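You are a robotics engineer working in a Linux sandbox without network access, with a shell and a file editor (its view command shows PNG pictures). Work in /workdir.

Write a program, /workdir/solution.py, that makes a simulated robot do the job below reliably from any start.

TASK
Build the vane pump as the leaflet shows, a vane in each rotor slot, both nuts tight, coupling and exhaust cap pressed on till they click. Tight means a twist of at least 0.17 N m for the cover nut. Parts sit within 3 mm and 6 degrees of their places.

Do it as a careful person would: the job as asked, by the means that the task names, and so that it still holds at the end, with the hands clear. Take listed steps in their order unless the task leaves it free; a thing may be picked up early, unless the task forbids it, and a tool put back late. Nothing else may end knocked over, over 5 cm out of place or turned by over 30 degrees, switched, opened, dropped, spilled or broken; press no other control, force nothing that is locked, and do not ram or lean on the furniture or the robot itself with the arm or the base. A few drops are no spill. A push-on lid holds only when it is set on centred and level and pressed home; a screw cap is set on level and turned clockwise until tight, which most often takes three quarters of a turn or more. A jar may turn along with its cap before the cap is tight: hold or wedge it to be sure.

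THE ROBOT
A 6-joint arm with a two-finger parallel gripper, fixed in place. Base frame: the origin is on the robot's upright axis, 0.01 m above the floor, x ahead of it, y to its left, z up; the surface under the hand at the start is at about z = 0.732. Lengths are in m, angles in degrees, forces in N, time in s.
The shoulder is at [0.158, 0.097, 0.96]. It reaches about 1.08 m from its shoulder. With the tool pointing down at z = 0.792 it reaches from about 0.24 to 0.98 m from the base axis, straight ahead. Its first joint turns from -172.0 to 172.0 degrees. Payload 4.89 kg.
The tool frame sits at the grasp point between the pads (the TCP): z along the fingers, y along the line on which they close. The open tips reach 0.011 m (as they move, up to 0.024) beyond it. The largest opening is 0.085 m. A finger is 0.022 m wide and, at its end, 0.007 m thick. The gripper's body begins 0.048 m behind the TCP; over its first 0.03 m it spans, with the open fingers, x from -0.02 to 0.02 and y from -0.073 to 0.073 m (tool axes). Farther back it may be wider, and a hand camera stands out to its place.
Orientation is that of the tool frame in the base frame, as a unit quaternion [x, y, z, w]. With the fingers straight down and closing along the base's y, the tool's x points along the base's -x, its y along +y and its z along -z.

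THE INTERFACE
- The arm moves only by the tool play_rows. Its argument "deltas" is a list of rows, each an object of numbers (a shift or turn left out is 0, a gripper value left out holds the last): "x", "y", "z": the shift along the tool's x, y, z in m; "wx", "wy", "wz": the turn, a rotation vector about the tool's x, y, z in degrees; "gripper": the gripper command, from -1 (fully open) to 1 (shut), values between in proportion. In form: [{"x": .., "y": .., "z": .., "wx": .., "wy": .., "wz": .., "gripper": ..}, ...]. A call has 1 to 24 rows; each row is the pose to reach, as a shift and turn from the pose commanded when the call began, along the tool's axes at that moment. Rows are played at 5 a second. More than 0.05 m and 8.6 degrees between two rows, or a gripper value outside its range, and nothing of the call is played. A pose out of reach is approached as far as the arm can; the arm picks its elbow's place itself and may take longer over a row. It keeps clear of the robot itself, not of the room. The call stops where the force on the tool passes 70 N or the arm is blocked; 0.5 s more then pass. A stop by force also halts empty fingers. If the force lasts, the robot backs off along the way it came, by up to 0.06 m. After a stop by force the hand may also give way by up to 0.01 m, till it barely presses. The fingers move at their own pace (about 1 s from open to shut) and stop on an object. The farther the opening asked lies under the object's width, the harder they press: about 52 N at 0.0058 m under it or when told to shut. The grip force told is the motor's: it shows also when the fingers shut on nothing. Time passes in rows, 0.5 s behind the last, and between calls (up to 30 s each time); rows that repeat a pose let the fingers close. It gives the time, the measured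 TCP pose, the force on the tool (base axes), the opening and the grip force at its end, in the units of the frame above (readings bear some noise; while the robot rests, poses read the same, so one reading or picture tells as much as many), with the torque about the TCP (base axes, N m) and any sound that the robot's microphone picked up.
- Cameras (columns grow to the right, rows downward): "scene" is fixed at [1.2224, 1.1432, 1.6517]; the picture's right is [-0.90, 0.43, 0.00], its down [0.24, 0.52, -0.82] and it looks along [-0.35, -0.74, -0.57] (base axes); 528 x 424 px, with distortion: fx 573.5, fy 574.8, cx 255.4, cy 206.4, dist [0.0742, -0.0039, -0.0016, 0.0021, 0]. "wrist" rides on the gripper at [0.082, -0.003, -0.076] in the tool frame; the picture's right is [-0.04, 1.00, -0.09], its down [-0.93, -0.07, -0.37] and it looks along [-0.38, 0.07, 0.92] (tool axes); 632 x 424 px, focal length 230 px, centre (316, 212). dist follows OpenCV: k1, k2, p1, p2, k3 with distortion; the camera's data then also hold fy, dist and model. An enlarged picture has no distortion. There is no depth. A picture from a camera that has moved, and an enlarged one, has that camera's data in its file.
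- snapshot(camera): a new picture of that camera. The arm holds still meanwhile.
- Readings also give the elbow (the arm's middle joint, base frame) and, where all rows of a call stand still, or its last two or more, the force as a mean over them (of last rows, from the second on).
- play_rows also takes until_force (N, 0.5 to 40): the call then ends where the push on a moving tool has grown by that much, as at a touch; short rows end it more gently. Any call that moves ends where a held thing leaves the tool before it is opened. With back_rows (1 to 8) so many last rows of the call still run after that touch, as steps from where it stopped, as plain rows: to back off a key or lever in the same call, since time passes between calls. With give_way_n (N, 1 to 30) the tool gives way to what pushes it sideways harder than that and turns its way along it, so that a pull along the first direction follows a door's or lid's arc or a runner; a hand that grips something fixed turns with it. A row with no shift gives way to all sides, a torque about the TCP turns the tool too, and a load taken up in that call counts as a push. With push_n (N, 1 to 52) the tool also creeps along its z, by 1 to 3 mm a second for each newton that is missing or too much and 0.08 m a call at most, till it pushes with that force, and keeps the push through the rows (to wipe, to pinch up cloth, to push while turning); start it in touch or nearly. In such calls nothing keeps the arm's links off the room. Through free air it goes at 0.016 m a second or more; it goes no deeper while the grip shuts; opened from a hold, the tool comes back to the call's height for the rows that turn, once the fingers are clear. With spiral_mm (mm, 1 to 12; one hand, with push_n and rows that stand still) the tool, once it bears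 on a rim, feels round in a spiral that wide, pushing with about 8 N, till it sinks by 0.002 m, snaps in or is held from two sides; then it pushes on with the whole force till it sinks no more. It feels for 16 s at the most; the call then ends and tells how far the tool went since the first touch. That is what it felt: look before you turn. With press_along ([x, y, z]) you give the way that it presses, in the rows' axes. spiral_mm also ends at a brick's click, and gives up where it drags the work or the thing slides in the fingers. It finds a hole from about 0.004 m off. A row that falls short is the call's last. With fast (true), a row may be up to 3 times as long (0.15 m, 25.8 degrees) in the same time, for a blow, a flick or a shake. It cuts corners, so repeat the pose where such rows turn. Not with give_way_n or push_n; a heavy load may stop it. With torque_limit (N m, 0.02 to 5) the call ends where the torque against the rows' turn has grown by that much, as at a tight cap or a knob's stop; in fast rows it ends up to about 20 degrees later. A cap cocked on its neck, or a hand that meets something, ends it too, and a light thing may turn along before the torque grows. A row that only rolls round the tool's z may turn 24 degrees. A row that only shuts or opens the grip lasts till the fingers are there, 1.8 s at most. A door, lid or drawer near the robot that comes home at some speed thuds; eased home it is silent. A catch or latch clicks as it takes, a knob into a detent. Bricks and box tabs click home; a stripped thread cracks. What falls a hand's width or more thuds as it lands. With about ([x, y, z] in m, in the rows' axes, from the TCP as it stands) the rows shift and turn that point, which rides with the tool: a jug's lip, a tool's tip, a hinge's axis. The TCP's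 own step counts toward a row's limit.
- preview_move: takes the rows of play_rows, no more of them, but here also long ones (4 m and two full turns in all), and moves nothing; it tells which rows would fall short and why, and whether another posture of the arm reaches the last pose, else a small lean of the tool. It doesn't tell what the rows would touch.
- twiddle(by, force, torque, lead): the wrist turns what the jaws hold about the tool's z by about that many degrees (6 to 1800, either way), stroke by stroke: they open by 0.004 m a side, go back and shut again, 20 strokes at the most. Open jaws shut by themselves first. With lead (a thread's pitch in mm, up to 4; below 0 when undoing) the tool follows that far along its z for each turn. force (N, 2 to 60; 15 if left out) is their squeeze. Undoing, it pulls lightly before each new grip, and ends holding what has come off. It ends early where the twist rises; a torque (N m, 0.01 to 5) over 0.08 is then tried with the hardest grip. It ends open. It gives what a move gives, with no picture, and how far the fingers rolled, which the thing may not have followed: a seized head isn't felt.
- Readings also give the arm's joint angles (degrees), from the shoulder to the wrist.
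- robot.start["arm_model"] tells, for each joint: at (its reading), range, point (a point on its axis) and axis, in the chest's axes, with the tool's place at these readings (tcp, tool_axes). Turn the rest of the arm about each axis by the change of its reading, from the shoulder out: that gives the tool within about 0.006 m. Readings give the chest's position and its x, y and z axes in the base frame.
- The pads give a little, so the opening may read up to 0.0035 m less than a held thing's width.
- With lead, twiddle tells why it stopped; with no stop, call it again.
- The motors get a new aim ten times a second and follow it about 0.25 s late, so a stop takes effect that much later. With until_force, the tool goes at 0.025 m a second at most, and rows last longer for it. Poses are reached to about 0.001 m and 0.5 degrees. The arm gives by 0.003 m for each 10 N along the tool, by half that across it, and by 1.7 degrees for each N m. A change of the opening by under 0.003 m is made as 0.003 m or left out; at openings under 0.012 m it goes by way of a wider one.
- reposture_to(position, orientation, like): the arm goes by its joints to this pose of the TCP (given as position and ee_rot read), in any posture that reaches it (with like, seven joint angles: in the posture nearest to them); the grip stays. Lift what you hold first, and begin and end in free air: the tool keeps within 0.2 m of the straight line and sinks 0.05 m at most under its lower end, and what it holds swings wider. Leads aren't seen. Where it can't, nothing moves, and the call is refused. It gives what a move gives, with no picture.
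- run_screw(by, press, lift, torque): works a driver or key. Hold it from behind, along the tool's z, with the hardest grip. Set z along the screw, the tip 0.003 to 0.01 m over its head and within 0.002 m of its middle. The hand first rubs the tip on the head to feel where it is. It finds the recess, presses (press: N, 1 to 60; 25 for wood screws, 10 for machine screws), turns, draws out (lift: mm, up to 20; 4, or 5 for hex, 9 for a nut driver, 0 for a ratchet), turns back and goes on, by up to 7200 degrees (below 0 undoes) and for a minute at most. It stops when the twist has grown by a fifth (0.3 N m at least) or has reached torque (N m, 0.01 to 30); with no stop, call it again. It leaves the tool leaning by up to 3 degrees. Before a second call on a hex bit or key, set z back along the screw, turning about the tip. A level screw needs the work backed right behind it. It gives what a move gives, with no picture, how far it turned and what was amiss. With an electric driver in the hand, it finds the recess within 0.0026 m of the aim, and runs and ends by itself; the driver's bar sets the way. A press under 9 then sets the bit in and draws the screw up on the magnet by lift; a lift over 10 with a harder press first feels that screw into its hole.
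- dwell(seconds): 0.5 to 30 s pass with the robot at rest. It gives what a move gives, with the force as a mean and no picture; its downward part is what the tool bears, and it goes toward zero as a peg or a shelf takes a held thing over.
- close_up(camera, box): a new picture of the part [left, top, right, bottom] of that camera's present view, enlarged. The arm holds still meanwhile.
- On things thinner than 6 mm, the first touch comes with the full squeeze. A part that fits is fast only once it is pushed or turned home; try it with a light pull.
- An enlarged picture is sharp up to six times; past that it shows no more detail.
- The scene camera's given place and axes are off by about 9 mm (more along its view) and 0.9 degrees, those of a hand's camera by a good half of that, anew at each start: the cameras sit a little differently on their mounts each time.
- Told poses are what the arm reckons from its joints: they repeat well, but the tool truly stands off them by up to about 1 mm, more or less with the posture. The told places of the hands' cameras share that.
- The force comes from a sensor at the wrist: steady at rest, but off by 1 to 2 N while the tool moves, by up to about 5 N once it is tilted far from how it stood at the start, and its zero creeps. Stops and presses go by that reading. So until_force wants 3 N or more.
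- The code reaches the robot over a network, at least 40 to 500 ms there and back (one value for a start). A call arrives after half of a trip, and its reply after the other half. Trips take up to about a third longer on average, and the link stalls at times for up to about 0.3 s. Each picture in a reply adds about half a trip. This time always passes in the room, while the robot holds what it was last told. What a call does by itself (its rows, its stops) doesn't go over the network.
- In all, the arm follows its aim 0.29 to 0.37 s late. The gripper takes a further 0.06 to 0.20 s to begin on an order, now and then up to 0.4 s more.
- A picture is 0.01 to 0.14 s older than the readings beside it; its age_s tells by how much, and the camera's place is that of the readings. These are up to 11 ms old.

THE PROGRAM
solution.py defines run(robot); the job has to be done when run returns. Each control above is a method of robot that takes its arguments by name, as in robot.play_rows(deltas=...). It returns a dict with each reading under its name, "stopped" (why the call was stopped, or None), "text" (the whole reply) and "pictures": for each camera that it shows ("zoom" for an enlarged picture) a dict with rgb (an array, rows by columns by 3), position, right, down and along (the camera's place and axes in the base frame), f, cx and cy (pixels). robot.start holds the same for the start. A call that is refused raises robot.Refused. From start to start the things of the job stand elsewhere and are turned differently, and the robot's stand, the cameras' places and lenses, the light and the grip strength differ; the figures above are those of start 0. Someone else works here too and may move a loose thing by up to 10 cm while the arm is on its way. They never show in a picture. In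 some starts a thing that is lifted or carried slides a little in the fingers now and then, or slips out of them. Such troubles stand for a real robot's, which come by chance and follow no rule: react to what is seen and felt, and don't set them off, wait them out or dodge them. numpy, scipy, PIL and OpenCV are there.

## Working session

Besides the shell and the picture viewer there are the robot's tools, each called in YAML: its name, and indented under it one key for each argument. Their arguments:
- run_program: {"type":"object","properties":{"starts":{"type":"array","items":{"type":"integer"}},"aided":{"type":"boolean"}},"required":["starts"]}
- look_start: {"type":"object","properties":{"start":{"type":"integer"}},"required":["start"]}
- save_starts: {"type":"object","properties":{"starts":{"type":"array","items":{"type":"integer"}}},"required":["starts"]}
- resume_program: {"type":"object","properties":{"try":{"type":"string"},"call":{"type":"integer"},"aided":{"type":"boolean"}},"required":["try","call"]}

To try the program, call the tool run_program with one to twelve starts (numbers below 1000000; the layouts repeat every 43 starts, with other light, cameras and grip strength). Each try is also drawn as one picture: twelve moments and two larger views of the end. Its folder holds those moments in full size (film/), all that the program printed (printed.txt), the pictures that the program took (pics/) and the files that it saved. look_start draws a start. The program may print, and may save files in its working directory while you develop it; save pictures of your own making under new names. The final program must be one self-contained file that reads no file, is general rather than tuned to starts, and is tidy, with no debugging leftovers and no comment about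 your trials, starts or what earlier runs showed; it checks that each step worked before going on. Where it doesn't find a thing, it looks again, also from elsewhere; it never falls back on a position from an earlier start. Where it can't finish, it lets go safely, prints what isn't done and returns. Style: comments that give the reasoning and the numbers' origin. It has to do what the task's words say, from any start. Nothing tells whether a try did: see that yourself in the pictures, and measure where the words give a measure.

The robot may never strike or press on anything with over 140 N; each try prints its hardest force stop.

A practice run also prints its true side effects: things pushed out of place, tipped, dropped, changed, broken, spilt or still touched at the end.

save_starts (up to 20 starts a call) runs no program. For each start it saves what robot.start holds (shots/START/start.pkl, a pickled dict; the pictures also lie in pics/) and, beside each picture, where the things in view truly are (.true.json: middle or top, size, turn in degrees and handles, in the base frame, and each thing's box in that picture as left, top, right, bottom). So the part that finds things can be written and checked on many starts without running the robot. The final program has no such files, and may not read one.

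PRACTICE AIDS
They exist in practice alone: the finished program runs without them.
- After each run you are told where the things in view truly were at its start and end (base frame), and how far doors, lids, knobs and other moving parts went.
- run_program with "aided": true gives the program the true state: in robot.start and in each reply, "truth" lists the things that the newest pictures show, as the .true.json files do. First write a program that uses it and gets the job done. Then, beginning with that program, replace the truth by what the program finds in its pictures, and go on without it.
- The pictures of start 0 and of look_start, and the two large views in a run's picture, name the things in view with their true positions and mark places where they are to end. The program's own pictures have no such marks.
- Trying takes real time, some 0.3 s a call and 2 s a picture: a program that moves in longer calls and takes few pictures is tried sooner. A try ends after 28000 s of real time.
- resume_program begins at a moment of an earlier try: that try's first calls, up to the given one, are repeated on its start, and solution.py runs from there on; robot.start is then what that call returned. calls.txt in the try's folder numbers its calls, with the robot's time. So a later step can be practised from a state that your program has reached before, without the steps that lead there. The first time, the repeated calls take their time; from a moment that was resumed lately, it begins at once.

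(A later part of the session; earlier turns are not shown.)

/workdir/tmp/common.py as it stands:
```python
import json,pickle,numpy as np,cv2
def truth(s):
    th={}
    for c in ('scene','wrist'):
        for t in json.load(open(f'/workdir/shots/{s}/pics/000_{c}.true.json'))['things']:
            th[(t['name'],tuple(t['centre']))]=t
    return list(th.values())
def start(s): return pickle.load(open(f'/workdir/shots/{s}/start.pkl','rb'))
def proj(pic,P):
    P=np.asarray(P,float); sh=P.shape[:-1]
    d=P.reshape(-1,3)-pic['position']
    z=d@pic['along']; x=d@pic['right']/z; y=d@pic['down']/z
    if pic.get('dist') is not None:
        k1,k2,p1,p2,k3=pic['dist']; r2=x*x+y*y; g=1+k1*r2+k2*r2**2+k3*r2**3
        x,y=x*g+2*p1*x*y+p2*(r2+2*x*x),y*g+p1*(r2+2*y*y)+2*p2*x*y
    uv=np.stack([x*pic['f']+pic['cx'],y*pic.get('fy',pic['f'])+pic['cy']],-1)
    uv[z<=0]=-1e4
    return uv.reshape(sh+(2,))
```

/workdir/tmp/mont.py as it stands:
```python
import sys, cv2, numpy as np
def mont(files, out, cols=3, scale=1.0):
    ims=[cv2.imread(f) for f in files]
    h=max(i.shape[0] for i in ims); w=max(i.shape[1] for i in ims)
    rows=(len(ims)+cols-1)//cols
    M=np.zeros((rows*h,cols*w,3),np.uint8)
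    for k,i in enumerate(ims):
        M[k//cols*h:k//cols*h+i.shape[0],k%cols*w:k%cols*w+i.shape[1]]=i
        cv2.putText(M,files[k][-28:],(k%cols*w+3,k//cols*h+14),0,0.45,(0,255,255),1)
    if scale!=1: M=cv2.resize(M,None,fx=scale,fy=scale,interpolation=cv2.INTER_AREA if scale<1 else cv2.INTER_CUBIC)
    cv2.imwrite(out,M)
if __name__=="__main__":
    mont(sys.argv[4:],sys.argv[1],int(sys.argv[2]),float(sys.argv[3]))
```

run_program:
  starts: [2]
  aided: true

```text
start 2: the program ran to its end; ended at 68 s after 52 calls; force stops 0; side effects: none; picture: runs/004_start2/film.png
truly, at the start (base frame, m): slotted rotor middle [0.54, -0.064, 0.764], turned -12.0 degrees; iron stator middle [0.597, -0.108, 0.764], turned 22.0 degrees; pump cover middle [0.888, 0.284, 0.759], turned -167.0 degrees; pump vane middle [0.662, 0.205, 0.772], turned -164.0 degrees; pump vane middle [0.67, 0.228, 0.772], turned -175.0 degrees; pump vane middle [0.705, 0.206, 0.772], turned 170.0 degrees; pump vane middle [0.729, 0.209, 0.772], turned 177.0 degrees; inlet strainer middle [0.442, -0.016, 0.762], turned 114.0 degrees; cover nut middle [0.636, 0.123, 0.76], turned -146.0 degrees; cover nut middle [0.582, 0.105, 0.76], turned -113.0 degrees; drive coupling middle [0.677, -0.009, 0.762], turned -36.0 degrees; exhaust cap middle [0.849, 0.132, 0.761], turned 172.0 degrees; vane holder middle [0.701, 0.217, 0.759], turned 1.0 degrees
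truly, at the end (base frame, m): slotted rotor middle [0.54, -0.064, 0.764], turned -12.0 degrees; iron stator middle [0.597, -0.108, 0.764], turned 22.0 degrees; pump cover middle [0.888, 0.284, 0.759], turned -167.0 degrees; pump vane middle [0.662, 0.205, 0.772], turned -164.0 degrees; pump vane middle [0.67, 0.228, 0.772], turned -175.0 degrees; pump vane middle [0.705, 0.206, 0.772], turned 170.0 degrees; pump vane middle [0.729, 0.209, 0.772], turned 177.0 degrees; inlet strainer middle [0.442, -0.016, 0.762], turned 114.0 degrees; cover nut middle [0.636, 0.123, 0.76], turned -146.0 degrees; cover nut middle [0.582, 0.105, 0.76], turned -113.0 degrees; drive coupling middle [0.677, -0.009, 0.762], turned -36.0 degrees; exhaust cap middle [0.849, 0.132, 0.761], turned 172.0 degrees; vane holder middle [0.701, 0.217, 0.759], turned 1.0 degrees
 -0.108, 0.764], 'size': [0.101, 0.056, 0.028], 'yaw': 22.0, 'tilt': 0, 'foot_top_z': [0.751, 0.778]}, {'name': 'pump cover', 'centre': [0.888, 0.284, 0.759], 'size': [0.101, 0.056, 0.016], 'yaw': -167.0, 'tilt': 0, 'foot_top_z': [0.751, 0.767]}, {'name': 'pump vane', 'centre': [0.662, 0.205, 0.772], 'size': [0.004, 0.012, 0.027], 'yaw': -164.0, 'tilt': 0, 'foot_top_z': [0.758, 0.785]}, {'name': 'pump vane', 'centre': [0.67, 0.228, 0.772], 'size': [0.004, 0.012, 0.027], 'yaw': -175.0, 'tilt': 0, 'foot_top_z': [0.758, 0.785]}, {'name': 'pump vane', 'centre': [0.705, 0.206, 0.772], 'size': [0.004, 0.012, 0.027], 'yaw': 170.0, 'tilt': 0, 'foot_top_z': [0.758, 0.785]}, {'name': 'pump vane', 'centre': [0.729, 0.209, 0.772], 'size': [0.004, 0.012, 0.027], 'yaw': 177.0, 'tilt': 0, 'foot_top_z': [0.758, 0.785]}, {'name': 'inlet strainer', 'centre': [0.442, -0.016, 0.762], 'size': [0.023, 0.022, 0.022], 'yaw': 114.0, 'tilt': 0, 'foot_top_z':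 [0.75, 0.773]}, {'name': 'cover nut', 'centre': [0.636, 0.123, 0.76], 'size': [0.024, 0.024, 0.019], 'yaw': -146.0, 'tilt': 0, 'foot_top_z': [0.751, 0.77]}, {'name': 'cover nut', 'centre': [0.582, 0.105, 0.76], 'size': [0.024, 0.024, 0.019], 'yaw': -113.0, 'tilt': 0, 'foot_top_z': [0.751, 0.77]}, {'name': 'drive coupling', 'centre': [0.677, -0.009, 0.762], 'size': [0.026, 0.026, 0.023], 'yaw': -36.0, 'tilt': 0, 'foot_top_z': [0.75, 0.774]}, {'name': 'exhaust cap', 'centre': [0.849, 0.132, 0.761], 'size': [0.021, 0.021, 0.02], 'yaw': 172.0, 'tilt': 0, 'foot_top_z': [0.75, 0.771]}, {'name': 'vane holder', 'centre': [0.701, 0.217, 0.759], 'size': [0.139, 0.039, 0.016], 'yaw': 1.0, 'tilt': 0, 'foot_top_z': [0.751, 0.767]}, {'name': 'leaflet', 'centre': [0.74, -0.268, 0.892], 'size': [0.447, 0.205, 0.283], 'yaw': 43.0, 'tilt': 0, 'foot_top_z': [0.75, 1.033]}, {'name': 'leaflet', 'centre': [1.101, 0.116, 0.892], 'size': [0.447, 0.205, 0.283], 'yaw': -140.0, 'tilt': 0, 'foot_top_z': [0.751, 1.033]}] 1.4586303234100342
2.33 times; it has an f, cx and cy of its own dict_keys(['stopped', 'text', '2.33 times; it has an f, cx and cy of its own', 'truth', 'pictures']) 1.9644775390625
[-8.5, 37.8, 0.0, 76.9, 114.7, 90.1, 36.4] [0.0, 0.5, 0.6]
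[-3.2, 29.9, 0.0, 90.2, 120.2, 90.1, 41.7] [0.0, -0.4, 0.1]
[-11.1, 23.7, 0.0, 100.0, 123.6, 90.1, 124.1] [0.1, 0.2, 0.2]
[-3.9, 32.7, 0.0, 85.6, 118.1, 90.1, 131.2] [-0.1, -0.5, 0.5]
[-2.9, 33.9, 0.0, 83.6, 117.4, 89.5, 175.4] [0.2, 0.2, 0.1]
[-3.0, 33.9, 0.0, 83.6, 117.4, 89.5, 175.2] [0.4, 0.0, 0.1]
```

```bash
cd /workdir; cut -c1-600 runs/004_start2/printed.txt; ls runs/004_start2 runs/004_start2/pics | head -80 | tr '\n' ' '; python3 tmp/mont.py tmp/m.png 3 1 $(ls runs/004_start2/pics/*zoom.png | head -12);  python3 tmp/mont.py tmp/m2.png 3 1 $(ls runs/004_start2/pics/*zoom.png | tail -n +13)
```

```text
{'name': 'slotted rotor', 'centre': [0.54, -0.064, 0.764], 'size': [0.038, 0.038, 0.027], 'yaw': -12.0, 'tilt': 0, 'foot_top_z': [0.75, 0.778]}
time: 2.2
position: [0.7382, 0.0758, 0.9898]
ee_rot: [0.382, 0.924, 0.0, 0.001]
contact_force: [-0.1, -0.2, 0.3]
moment: [0.03, -0.01, 0.0]
grip_width: 0.0853
grip_force: 0.0
joint angles: [-4.9, 26.9, 0.0, 79.0, 106.0, 90.1, 40.0]
elbow: [0.252, -0.009, 1.3389]
joints allow a turn about the tool's z of: [130.0, -210.0]
chest position: [-0.0001, -0.0, 0.9601]
chest axes: [[1.0, -0.0001, 0.0], [0.0001, 1.0, 0.0], [0.0, 0.0, 1.0]] dict_keys(['stopped', 'text', 'time', 'position', 'ee_rot', 'contact_force', 'moment', 'grip_width', 'grip_force', 'joint angles', 'elbow', "joints allow a turn about the tool's z of", 'chest position', 'chest axes', 'truth', 'pictures']) dict_keys([]) 0.8851802349090576
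taken dict_keys(['stopped', 'text', 'taken', 'truth', 'pictures']) [{'name': 'slotted rotor', 'centre': [0.54, -0.064, 0.764], 'size': [0.038, 0.038, 0.027], 'yaw': -12.0, 'tilt': 0, 'foot_top_z': [0.75, 0.778]}, {'name': 'iron stator', 'centre': [0.597, -0.108, 0.764], 'size': [0.101, 0.056, 0.028], 'yaw': 22.0, 'tilt': 0, 'foot_top_z': [0.751, 0.778]}, {'name': 'pump cover', 'centre': [0.888, 0.284, 0.759], 'size': [0.101, 0.056, 0.016], 'yaw': -167.0, 'tilt': 0, 'foot_top_z': [0.751, 0.767]}, {'name': 'pump vane', 'centre': [0.662, 0.205, 0.772], 'size': [0.004, 0.012, 0.027], 'yaw': -164.0
2.33 times; it has an f, cx and cy of its own dict_keys(['stopped', 'text', '2.33 times; it has an f, cx and cy of its own', 'truth', 'pictures']) 1.9644775390625
[-8.5, 37.8, 0.0, 76.9, 114.7, 90.1, 36.4] [0.0, 0.5, 0.6]
[-3.2, 29.9, 0.0, 90.2, 120.2, 90.1, 41.7] [0.0, -0.4, 0.1]
[-11.1, 23.7, 0.0, 100.0, 123.6, 90.1, 124.1] [0.1, 0.2, 0.2]
[-3.9, 32.7, 0.0, 85.6, 118.1, 90.1, 131.2] [-0.1, -0.5, 0.5]
[-2.9, 33.9, 0.0, 83.6, 117.4, 89.5, 175.4] [0.2, 0.2, 0.1]
[-3.0, 33.9, 0.0, 83.6, 117.4, 89.5, 175.2] [0.4, 0.0, 0.1]
runs/004_start2: calls.txt film film.png log.pkl pics printed.txt solution.py  runs/004_start2/pics: 000_scene.json 000_scene.png 000_wrist.json 000_wrist.png 002_wrist.json 002_wrist.png 003_zoom.json 003_zoom.png 005_zoom.json 005_zoom.png 008_zoom.json 008_zoom.png 010_zoom.json 010_zoom.png 013_zoom.json 013_zoom.png 015_zoom.json 015_zoom.png 017_zoom.json 017_zoom.png 021_zoom.json 021_zoom.png 024_zoom.json 024_zoom.png 026_zoom.json 026_zoom.png 029_zoom.json 029_zoom.png 031_zoom.json 031_zoom.png 034_zoom.json 034_zoom.png 036_zoom.json 036_zoom.png 039_zoom.json 039_zoom.png 041_zoom.json 041_zoom.png 044_zoom.json 044_zoom.png 046_zoom.json 046_zoom.png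 048_zoom.json 048_zoom.png 051_zoom.json 051_zoom.png 053_zoom.json 053_zoom.png 056_zoom.json 056_zoom.png 058_zoom.json 058_zoom.png 060_zoom.json 060_zoom.png 063_zoom.json 063_zoom.png 
```

View /workdir/tmp/m.png

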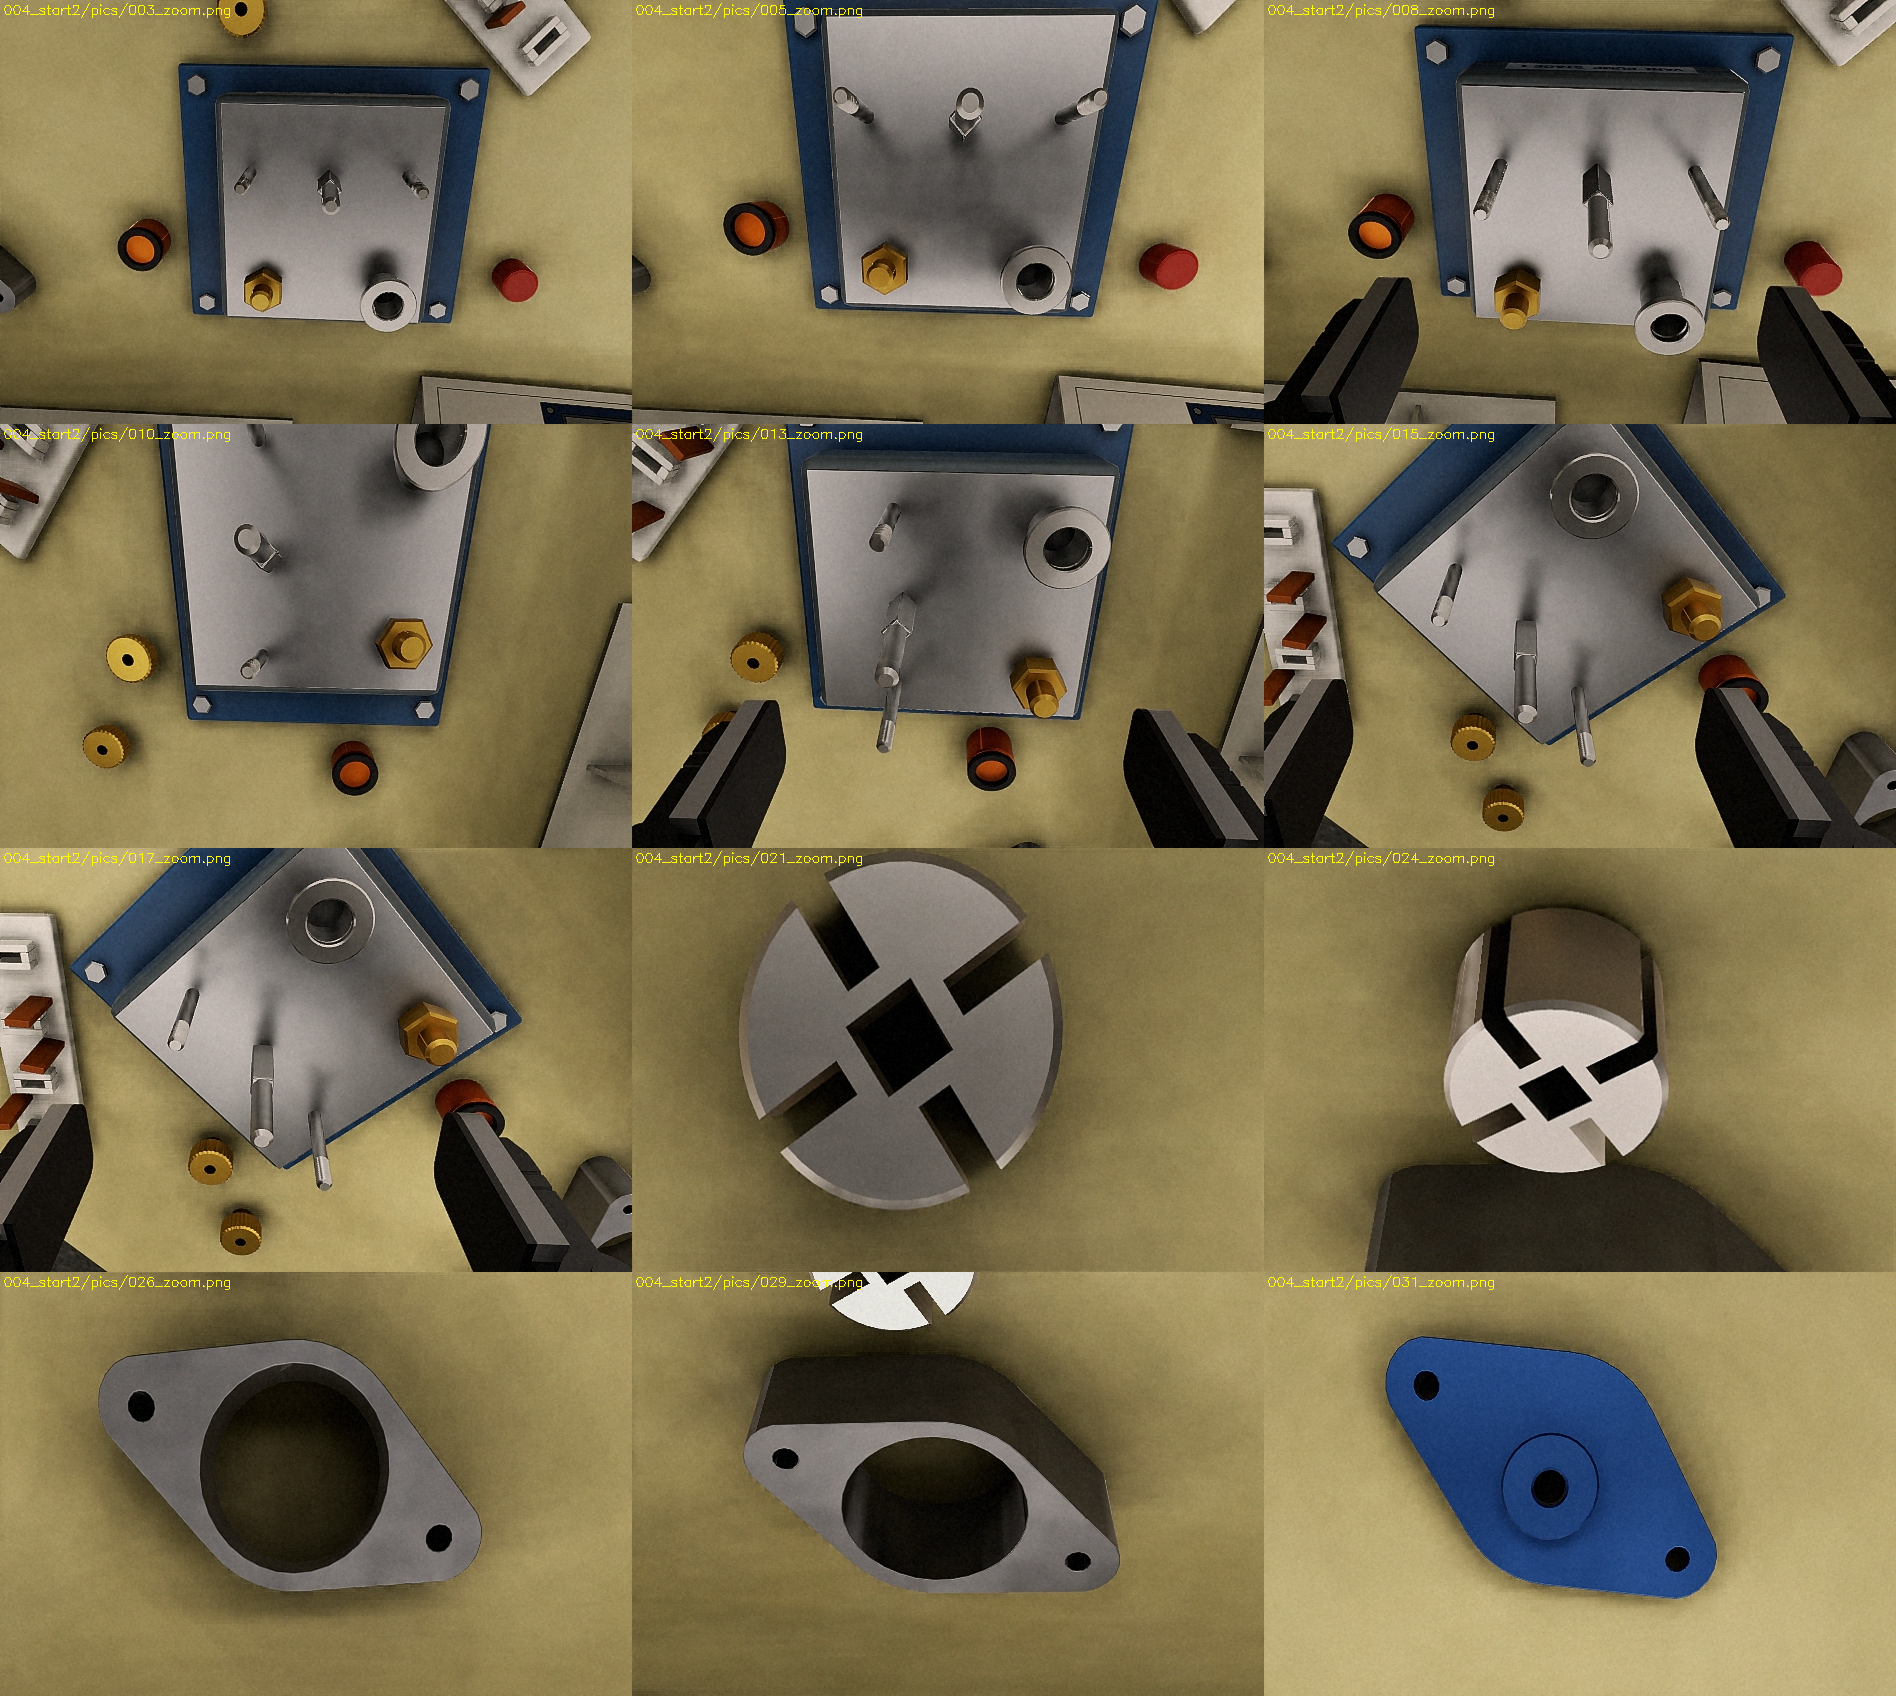

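View /workdir/tmp/m2.png

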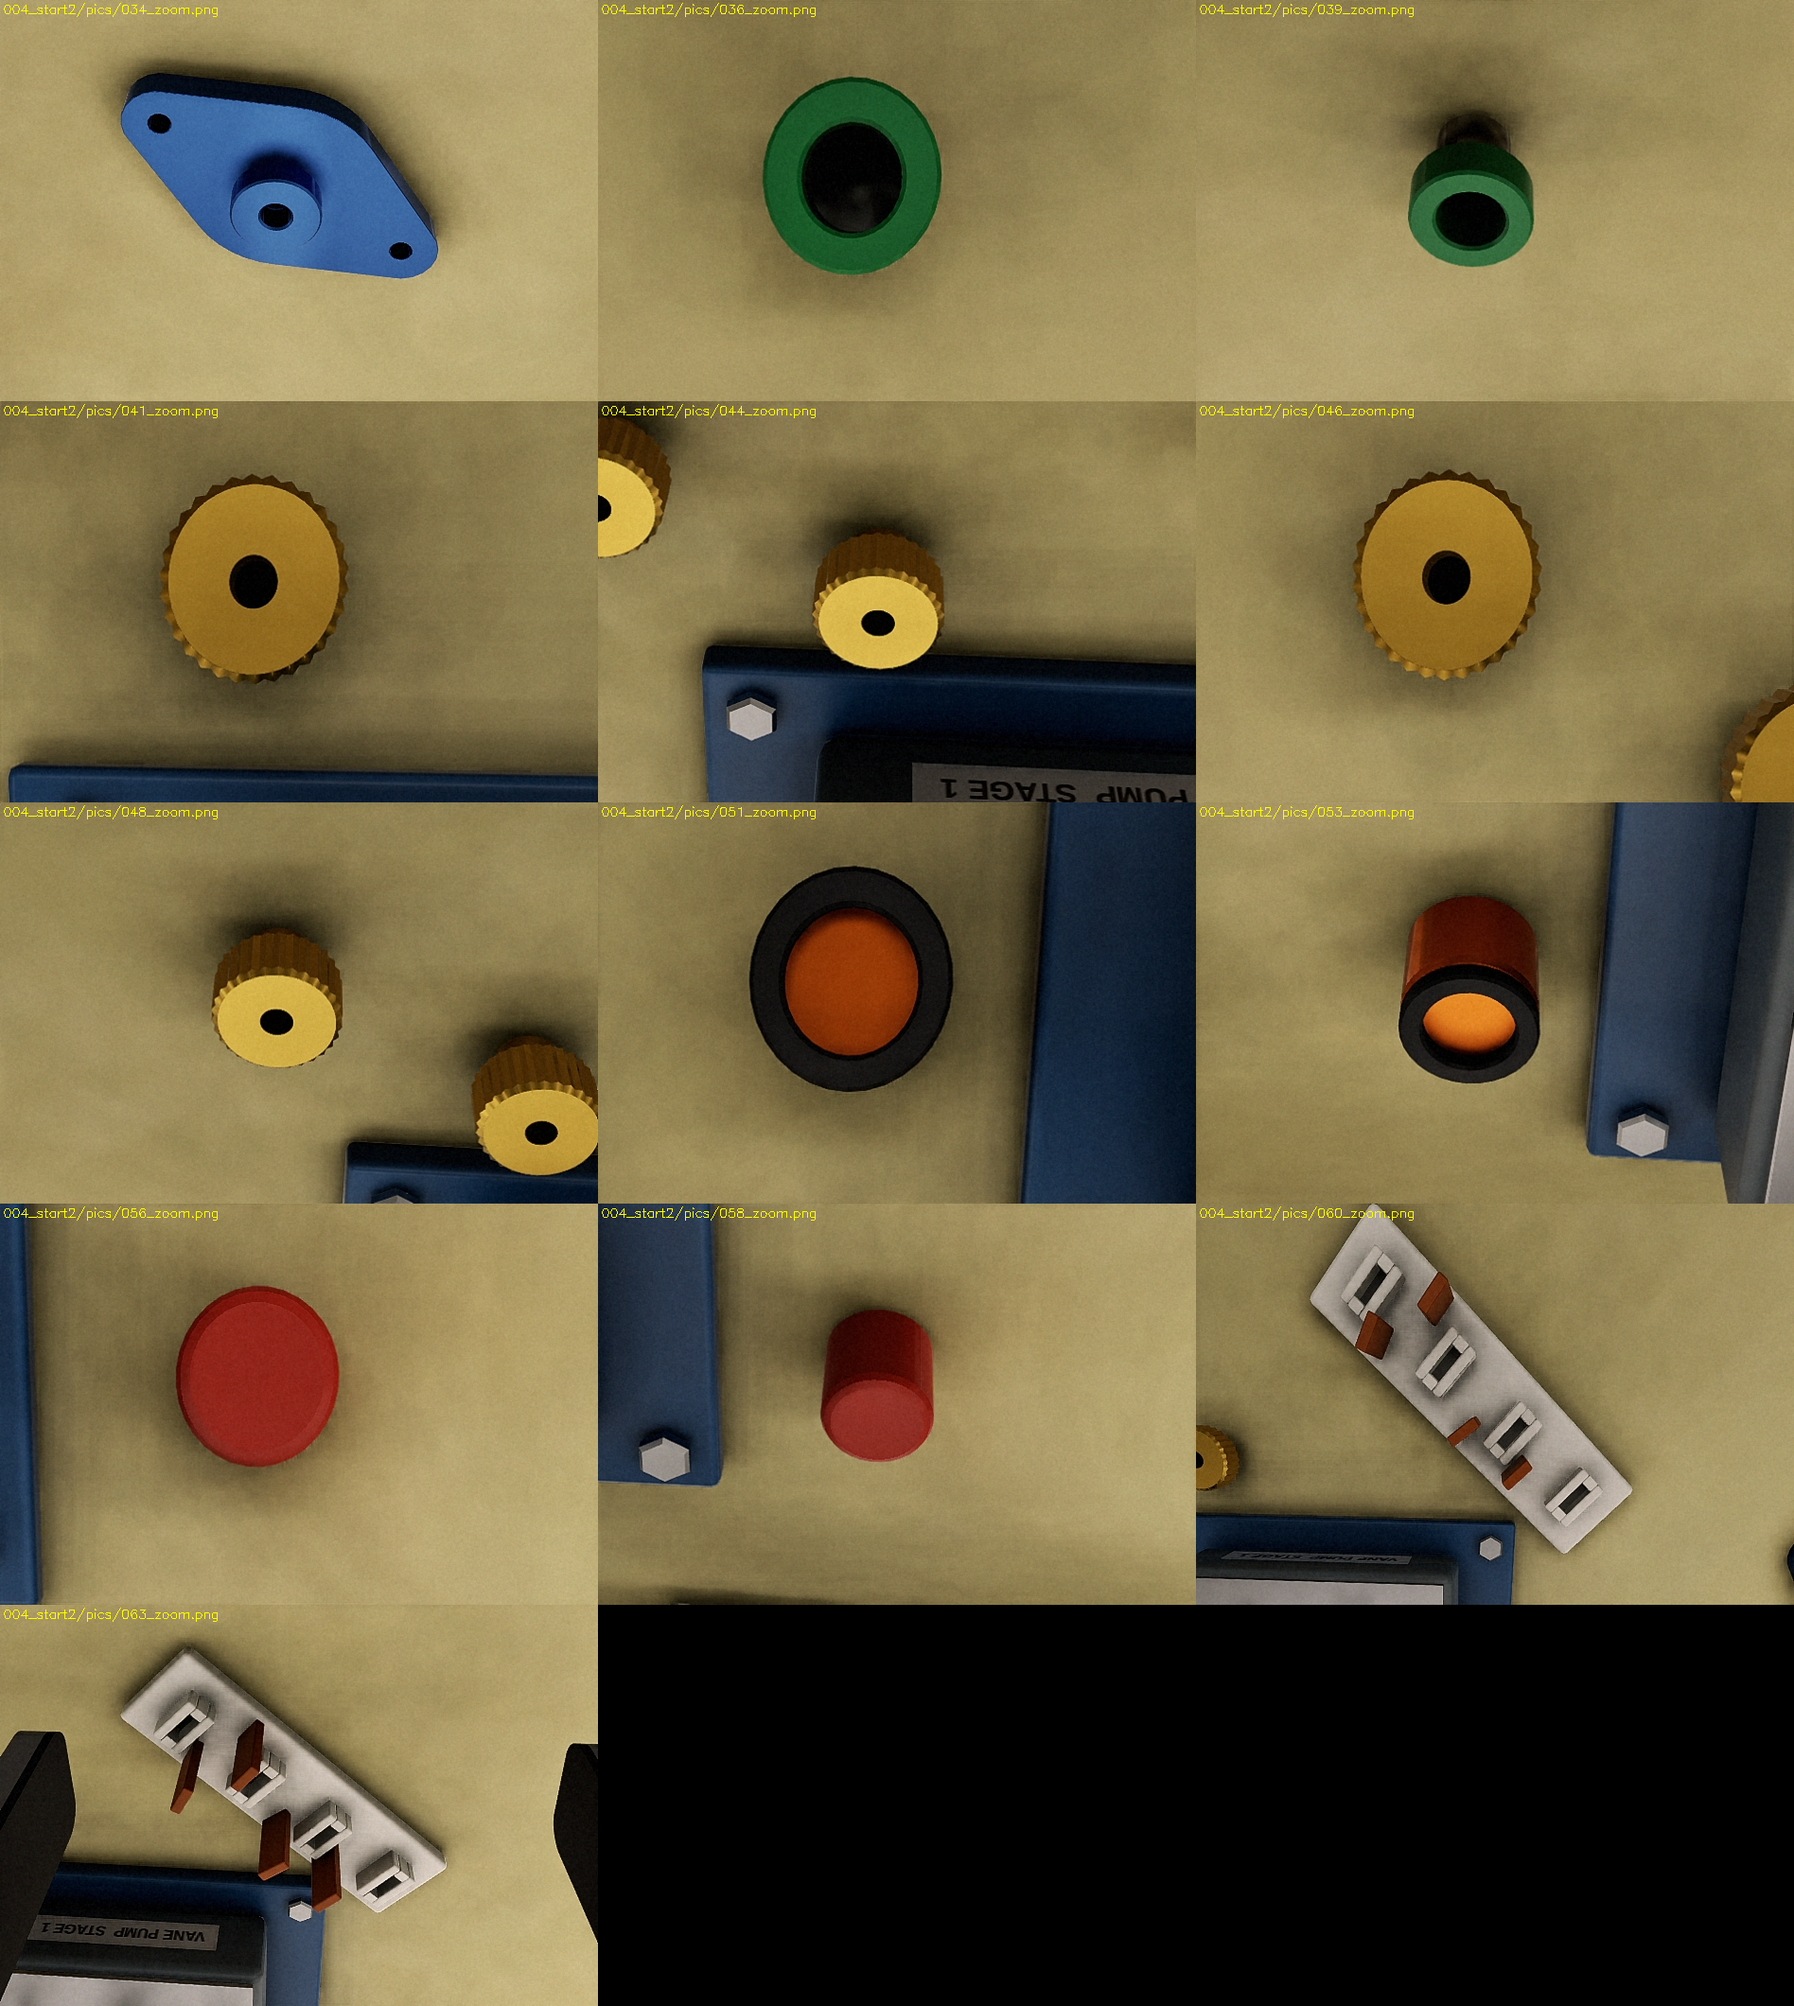

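```bash
cd /workdir
cat > tmp/s2.py <<'E'
import sys; sys.path.insert(0,'tmp')
from common import *
for s in range(40):
    st=start(s); th=truth(s); sc=st['pictures']['scene']
    aim=sc['position']+sc['along']*(0.742-sc['position'][2])/sc['along'][2]
    c=np.mean([t['centre'] for t in th if t['name'] not in('leaflet','pump vane')],0)
    g={t['name']:t['size'] for t in th}
    v=np.array([t['centre'] for t in th if t['name']=='pump vane'])
    md=min([np.linalg.norm(a-b) for i,a in enumerate(v) for b in v[:i]] or [0])
    z=[t['foot_top_z'][0] for t in th if t['name']=='iron stator'][0]
    print(s,aim[:2].round(2),c[:2].round(2),g['iron stator'],g['drive coupling'][1:],g['exhaust cap'][1:],g['cover nut'][1:],g.get('vane holder',[0])[0],'vane gap %.3f'%md, [round(t['foot_top_z'][0]-z,3) for t in th if t['name']=='pump vane'])
E
python3 tmp/s2.py
```

```text
0 [ 0.67 -0.03] [0.72 0.09] [0.102, 0.057, 0.028] [0.027, 0.024] [0.022, 0.021] [0.025, 0.02] 0.142 vane gap 0.022 [0.008, 0.008, 0.008, 0.008]
1 [0.78 0.06] [0.72 0.02] [0.102, 0.057, 0.028] [0.027, 0.024] [0.022, 0.021] [0.025, 0.02] 0 vane gap 0.019 [0.008, 0.008, 0.008, 0.008]
2 [ 0.73 -0.07] [0.66 0.07] [0.101, 0.056, 0.028] [0.026, 0.023] [0.021, 0.02] [0.024, 0.019] 0.139 vane gap 0.024 [0.007, 0.007, 0.007, 0.007]
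3 [0.75 0.02] [0.72 0.06] [0.103, 0.057, 0.028] [0.027, 0.024] [0.022, 0.021] [0.025, 0.02] 0.142 vane gap 0.020 [0.008, 0.008, 0.008, 0.008]
4 [0.8  0.04] [0.76 0.14] [0.102, 0.057, 0.028] [0.026, 0.023] [0.021, 0.021] [0.024, 0.02] 0 vane gap 0.028 [0.007, 0.007, 0.007, 0.007]
5 [0.69 0.07] [0.7  0.17] [0.099, 0.055, 0.027] [0.026, 0.023] [0.021, 0.02] [0.024, 0.019] 0 vane gap 0.023 [0.008, 0.008, 0.008, 0.008]
6 [ 0.73 -0.03] [0.71 0.05] [0.099, 0.055, 0.027] [0.026, 0.023] [0.021, 0.02] [0.024, 0.019] 0 vane gap 0.030 [0.008, 0.008, 0.008, 0.008]
7 [ 0.83 -0.  ] [0.66 0.11] [0.097, 0.054, 0.027] [0.025, 0.022] [0.021, 0.02] [0.023, 0.019] 0.135 vane gap 0.022 [0.008, 0.008, 0.008, 0.008]
8 [0.84 0.06] [0.82 0.11] [0.1, 0.056, 0.027] [0.026, 0.023] [0.021, 0.02] [0.024, 0.019] 0 vane gap 0.024 [0.008, 0.008, 0.008, 0.008]
9 [0.79 0.13] [0.7  0.18] [0.103, 0.058, 0.028] [0.027, 0.024] [0.022, 0.021] [0.025, 0.02] 0 vane gap 0.024 [0.008, 0.008, 0.008, 0.008]
10 [0.78 0.05] [0.76 0.15] [0.097, 0.054, 0.027] [0.025, 0.022] [0.021, 0.02] [0.023, 0.019] 0 vane gap 0.017 [0.008, 0.008, 0.008, 0.008]
11 [ 0.78 -0.18] [ 0.64 -0.13] [0.1, 0.056, 0.027] [0.026, 0.023] [0.021, 0.02] [0.024, 0.019] 0 vane gap 0.033 [0.008, 0.008, 0.008, 0.008]
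12 [ 0.86 -0.05] [0.81 0.01] [0.096, 0.054, 0.026] [0.025, 0.022] [0.02, 0.019] [0.023, 0.019] 0.133 vane gap 0.024 [0.007, 0.007, 0.007, 0.007]
13 [ 0.68 -0.13] [ 0.67 -0.01] [0.103, 0.057, 0.028] [0.027, 0.024] [0.022, 0.021] [0.025, 0.02] 0.142 vane gap 0.019 [0.008, 0.008, 0.008, 0.008]
14 [ 0.92 -0.09] [ 0.75 -0.07] [0.097, 0.054, 0.026] [0.025, 0.022] [0.02, 0.02] [0.023, 0.019] 0.134 vane gap 0.023 [0.008, 0.008, 0.008, 0.008]
15 [0.79 0.32] [0.78 0.14] [0.1, 0.056, 0.027] [0.026, 0.023] [0.021, 0.02] [0.024, 0.019] 0 vane gap 0.026 [0.008, 0.008, 0.008, 0.008]
16 [0.71 0.12] [0.69 0.25] [0.104, 0.058, 0.028] [0.027, 0.024] [0.022, 0.021] [0.025, 0.02] 0.143 vane gap 0.028 [0.008, 0.008, 0.008, 0.008]
17 [ 0.71 -0.13] [ 0.68 -0.  ] [0.101, 0.056, 0.028] [0.026, 0.023] [0.021, 0.02] [0.024, 0.019] 0.14 vane gap 0.027 [0.007, 0.007, 0.007, 0.007]
18 [ 0.76 -0.03] [ 0.75 -0.01] [0.103, 0.057, 0.028] [0.027, 0.024] [0.022, 0.021] [0.025, 0.02] 0 vane gap 0.030 [0.008, 0.008, 0.008, 0.008]
19 [0.82 0.05] [0.75 0.13] [0.098, 0.054, 0.027] [0.025, 0.023] [0.021, 0.02] [0.023, 0.019] 0.135 vane gap 0.018 [0.007, 0.007, 0.007, 0.007]
20 [0.61 0.54] [0.33 0.52] [0.103, 0.057, 0.028] [0.027, 0.024] [0.022, 0.021] [0.025, 0.02] 0 vane gap 0.018 [0.008, 0.008, 0.008, 0.008]
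21 [ 0.83 -0.18] [ 0.7  -0.01] [0.1, 0.056, 0.027] [0.026, 0.023] [0.021, 0.02] [0.024, 0.019] 0 vane gap 0.020 [0.008, 0.008, 0.008, 0.008]
22 [ 0.81 -0.08] [ 0.74 -0.04] [0.098, 0.055, 0.027] [0.025, 0.023] [0.021, 0.02] [0.024, 0.019] 0.135 vane gap 0.019 [0.007, 0.007, 0.007, 0.007]
23 [0.91 0.01] [0.83 0.08] [0.101, 0.056, 0.028] [0.026, 0.023] [0.021, 0.02] [0.024, 0.019] 0 vane gap 0.023 [0.008, 0.008, 0.008, 0.008]
24 [0.76 0.11] [0.75 0.11] [0.103, 0.058, 0.028] [0.027, 0.024] [0.022, 0.021] [0.025, 0.02] 0 vane gap 0.024 [0.008, 0.008, 0.008, 0.008]
25 [0.68 0.13] [0.69 0.1 ] [0.098, 0.055, 0.027] [0.025, 0.023] [0.021, 0.02] [0.024, 0.019] 0 vane gap 0.026 [0.008, 0.008, 0.008, 0.008]
26 [0.62 0.01] [0.64 0.14] [0.1, 0.056, 0.027] [0.026, 0.023] [0.021, 0.02] [0.024, 0.019] 0 vane gap 0.025 [0.008, 0.008, 0.008, 0.008]
27 [ 0.79 -0.03] [0.81 0.06] [0.102, 0.057, 0.028] [0.027, 0.024] [0.022, 0.021] [0.025, 0.02] 0 vane gap 0.023 [0.007, 0.007, 0.007, 0.007]
28 [ 0.59 -0.36] [ 0.54 -0.44] [0.097, 0.054, 0.026] [0.025, 0.022] [0.02, 0.019] [0.023, 0.019] 0 vane gap 0.036 [0.007, 0.007, 0.007, 0.007]
29 [ 0.74 -0.04] [ 0.64 -0.04] [0.098, 0.055, 0.027] [0.025, 0.023] [0.021, 0.02] [0.024, 0.019] 0 vane gap 0.020 [0.007, 0.007, 0.007, 0.007]
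30 [0.93 0.07] [0.84 0.17] [0.099, 0.055, 0.027] [0.026, 0.023] [0.021, 0.02] [0.024, 0.019] 0 vane gap 0.029 [0.007, 0.007, 0.007, 0.007]
31 [ 0.73 -0.  ] [0.68 0.09] [0.102, 0.057, 0.028] [0.026, 0.024] [0.022, 0.021] [0.025, 0.02] 0 vane gap 0.020 [0.008, 0.008, 0.008, 0.008]
32 [0.98 0.01] [0.73 0.03] [0.101, 0.056, 0.027] [0.026, 0.023] [0.021, 0.02] [0.024, 0.019] 0.139 vane gap 0.021 [0.008, 0.008, 0.008, 0.008]
33 [ 0.64 -0.01] [0.63 0.06] [0.099, 0.055, 0.027] [0.026, 0.023] [0.021, 0.02] [0.024, 0.019] 0 vane gap 0.022 [0.007, 0.007, 0.007, 0.007]
34 [ 0.69 -0.13] [ 0.63 -0.12] [0.098, 0.055, 0.027] [0.025, 0.023] [0.021, 0.02] [0.024, 0.019] 0 vane gap 0.021 [0.007, 0.007, 0.007, 0.007]
35 [0.74 0.17] [0.59 0.11] [0.104, 0.058, 0.028] [0.027, 0.024] [0.022, 0.021] [0.025, 0.02] 0 vane gap 0.031 [0.008, 0.008, 0.008, 0.008]
36 [0.77 0.1 ] [ 0.62 -0.1 ] [0.098, 0.055, 0.027] [0.026, 0.023] [0.021, 0.02] [0.024, 0.019] 0 vane gap 0.022 [0.008, 0.008, 0.008, 0.008]
37 [ 0.75 -0.15] [ 0.72 -0.05] [0.101, 0.056, 0.028] [0.026, 0.023] [0.021, 0.02] [0.024, 0.019] 0 vane gap 0.018 [0.008, 0.008, 0.008, 0.008]
38 [ 0.8  -0.16] [ 0.8  -0.02] [0.1, 0.055, 0.027] [0.026, 0.023] [0.021, 0.02] [0.024, 0.019] 0 vane gap 0.028 [0.008, 0.008, 0.008, 0.008]
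39 [0.79 0.09] [0.78 0.01] [0.099, 0.055, 0.027] [0.026, 0.023] [0.021, 0.02] [0.024, 0.019] 0 vane gap 0.000 []
```

```bash
cd /workdir; cat > tmp/r1.py <<'E'
import sys; sys.path.insert(0,'tmp')
from common import *
L=pickle.load(open('runs/004_start2/log.pkl','rb'))
def rect(pic,c,z,half,res,yaw=0):
    g=np.arange(-half,half,res); U,V=np.meshgrid(g,-g)
    co,si=np.cos(np.radians(yaw)),np.sin(np.radians(yaw))
    uv=(proj(pic,np.stack([c[0]+co*U-si*V,c[1]+si*U+co*V,U*0+z],-1))-0.5).astype(np.float32)
    im=cv2.remap(pic['rgb'][:,:,::-1].copy(),uv[...,0],uv[...,1],cv2.INTER_CUBIC)
    return im
a=rect(L[1]['pic'],(0.735,0.072),0.751+0.008,0.1,0.0004,-135)
b=rect(L[1]['pic'],(0.735,0.072),0.751+0.040,0.1,0.0004,-135)
T={l['tag']:l for l in L[::-1]}
c=rect(T['iron stator']['pic'],(0.597,-0.108),0.778,0.0625,0.00025,22)
d=rect(T['pump cover']['pic'],(0.888,0.284),0.758,0.0625,0.00025,-167)
e=rect(T['slotted rotor']['pic'],(0.54,-0.064),0.778,0.025,0.0001,-12)
f=cv2.resize(L[0]['pic']['rgb'][:,:,::-1],(500,335)); f=np.vstack([f,np.zeros((165,500,3),np.uint8)])
cv2.imwrite('tmp/m.png',np.vstack([np.hstack([a,b,f]),np.hstack([c,d,e])]))
E
python3 tmp/r1.py
```

```text
(no output)
```

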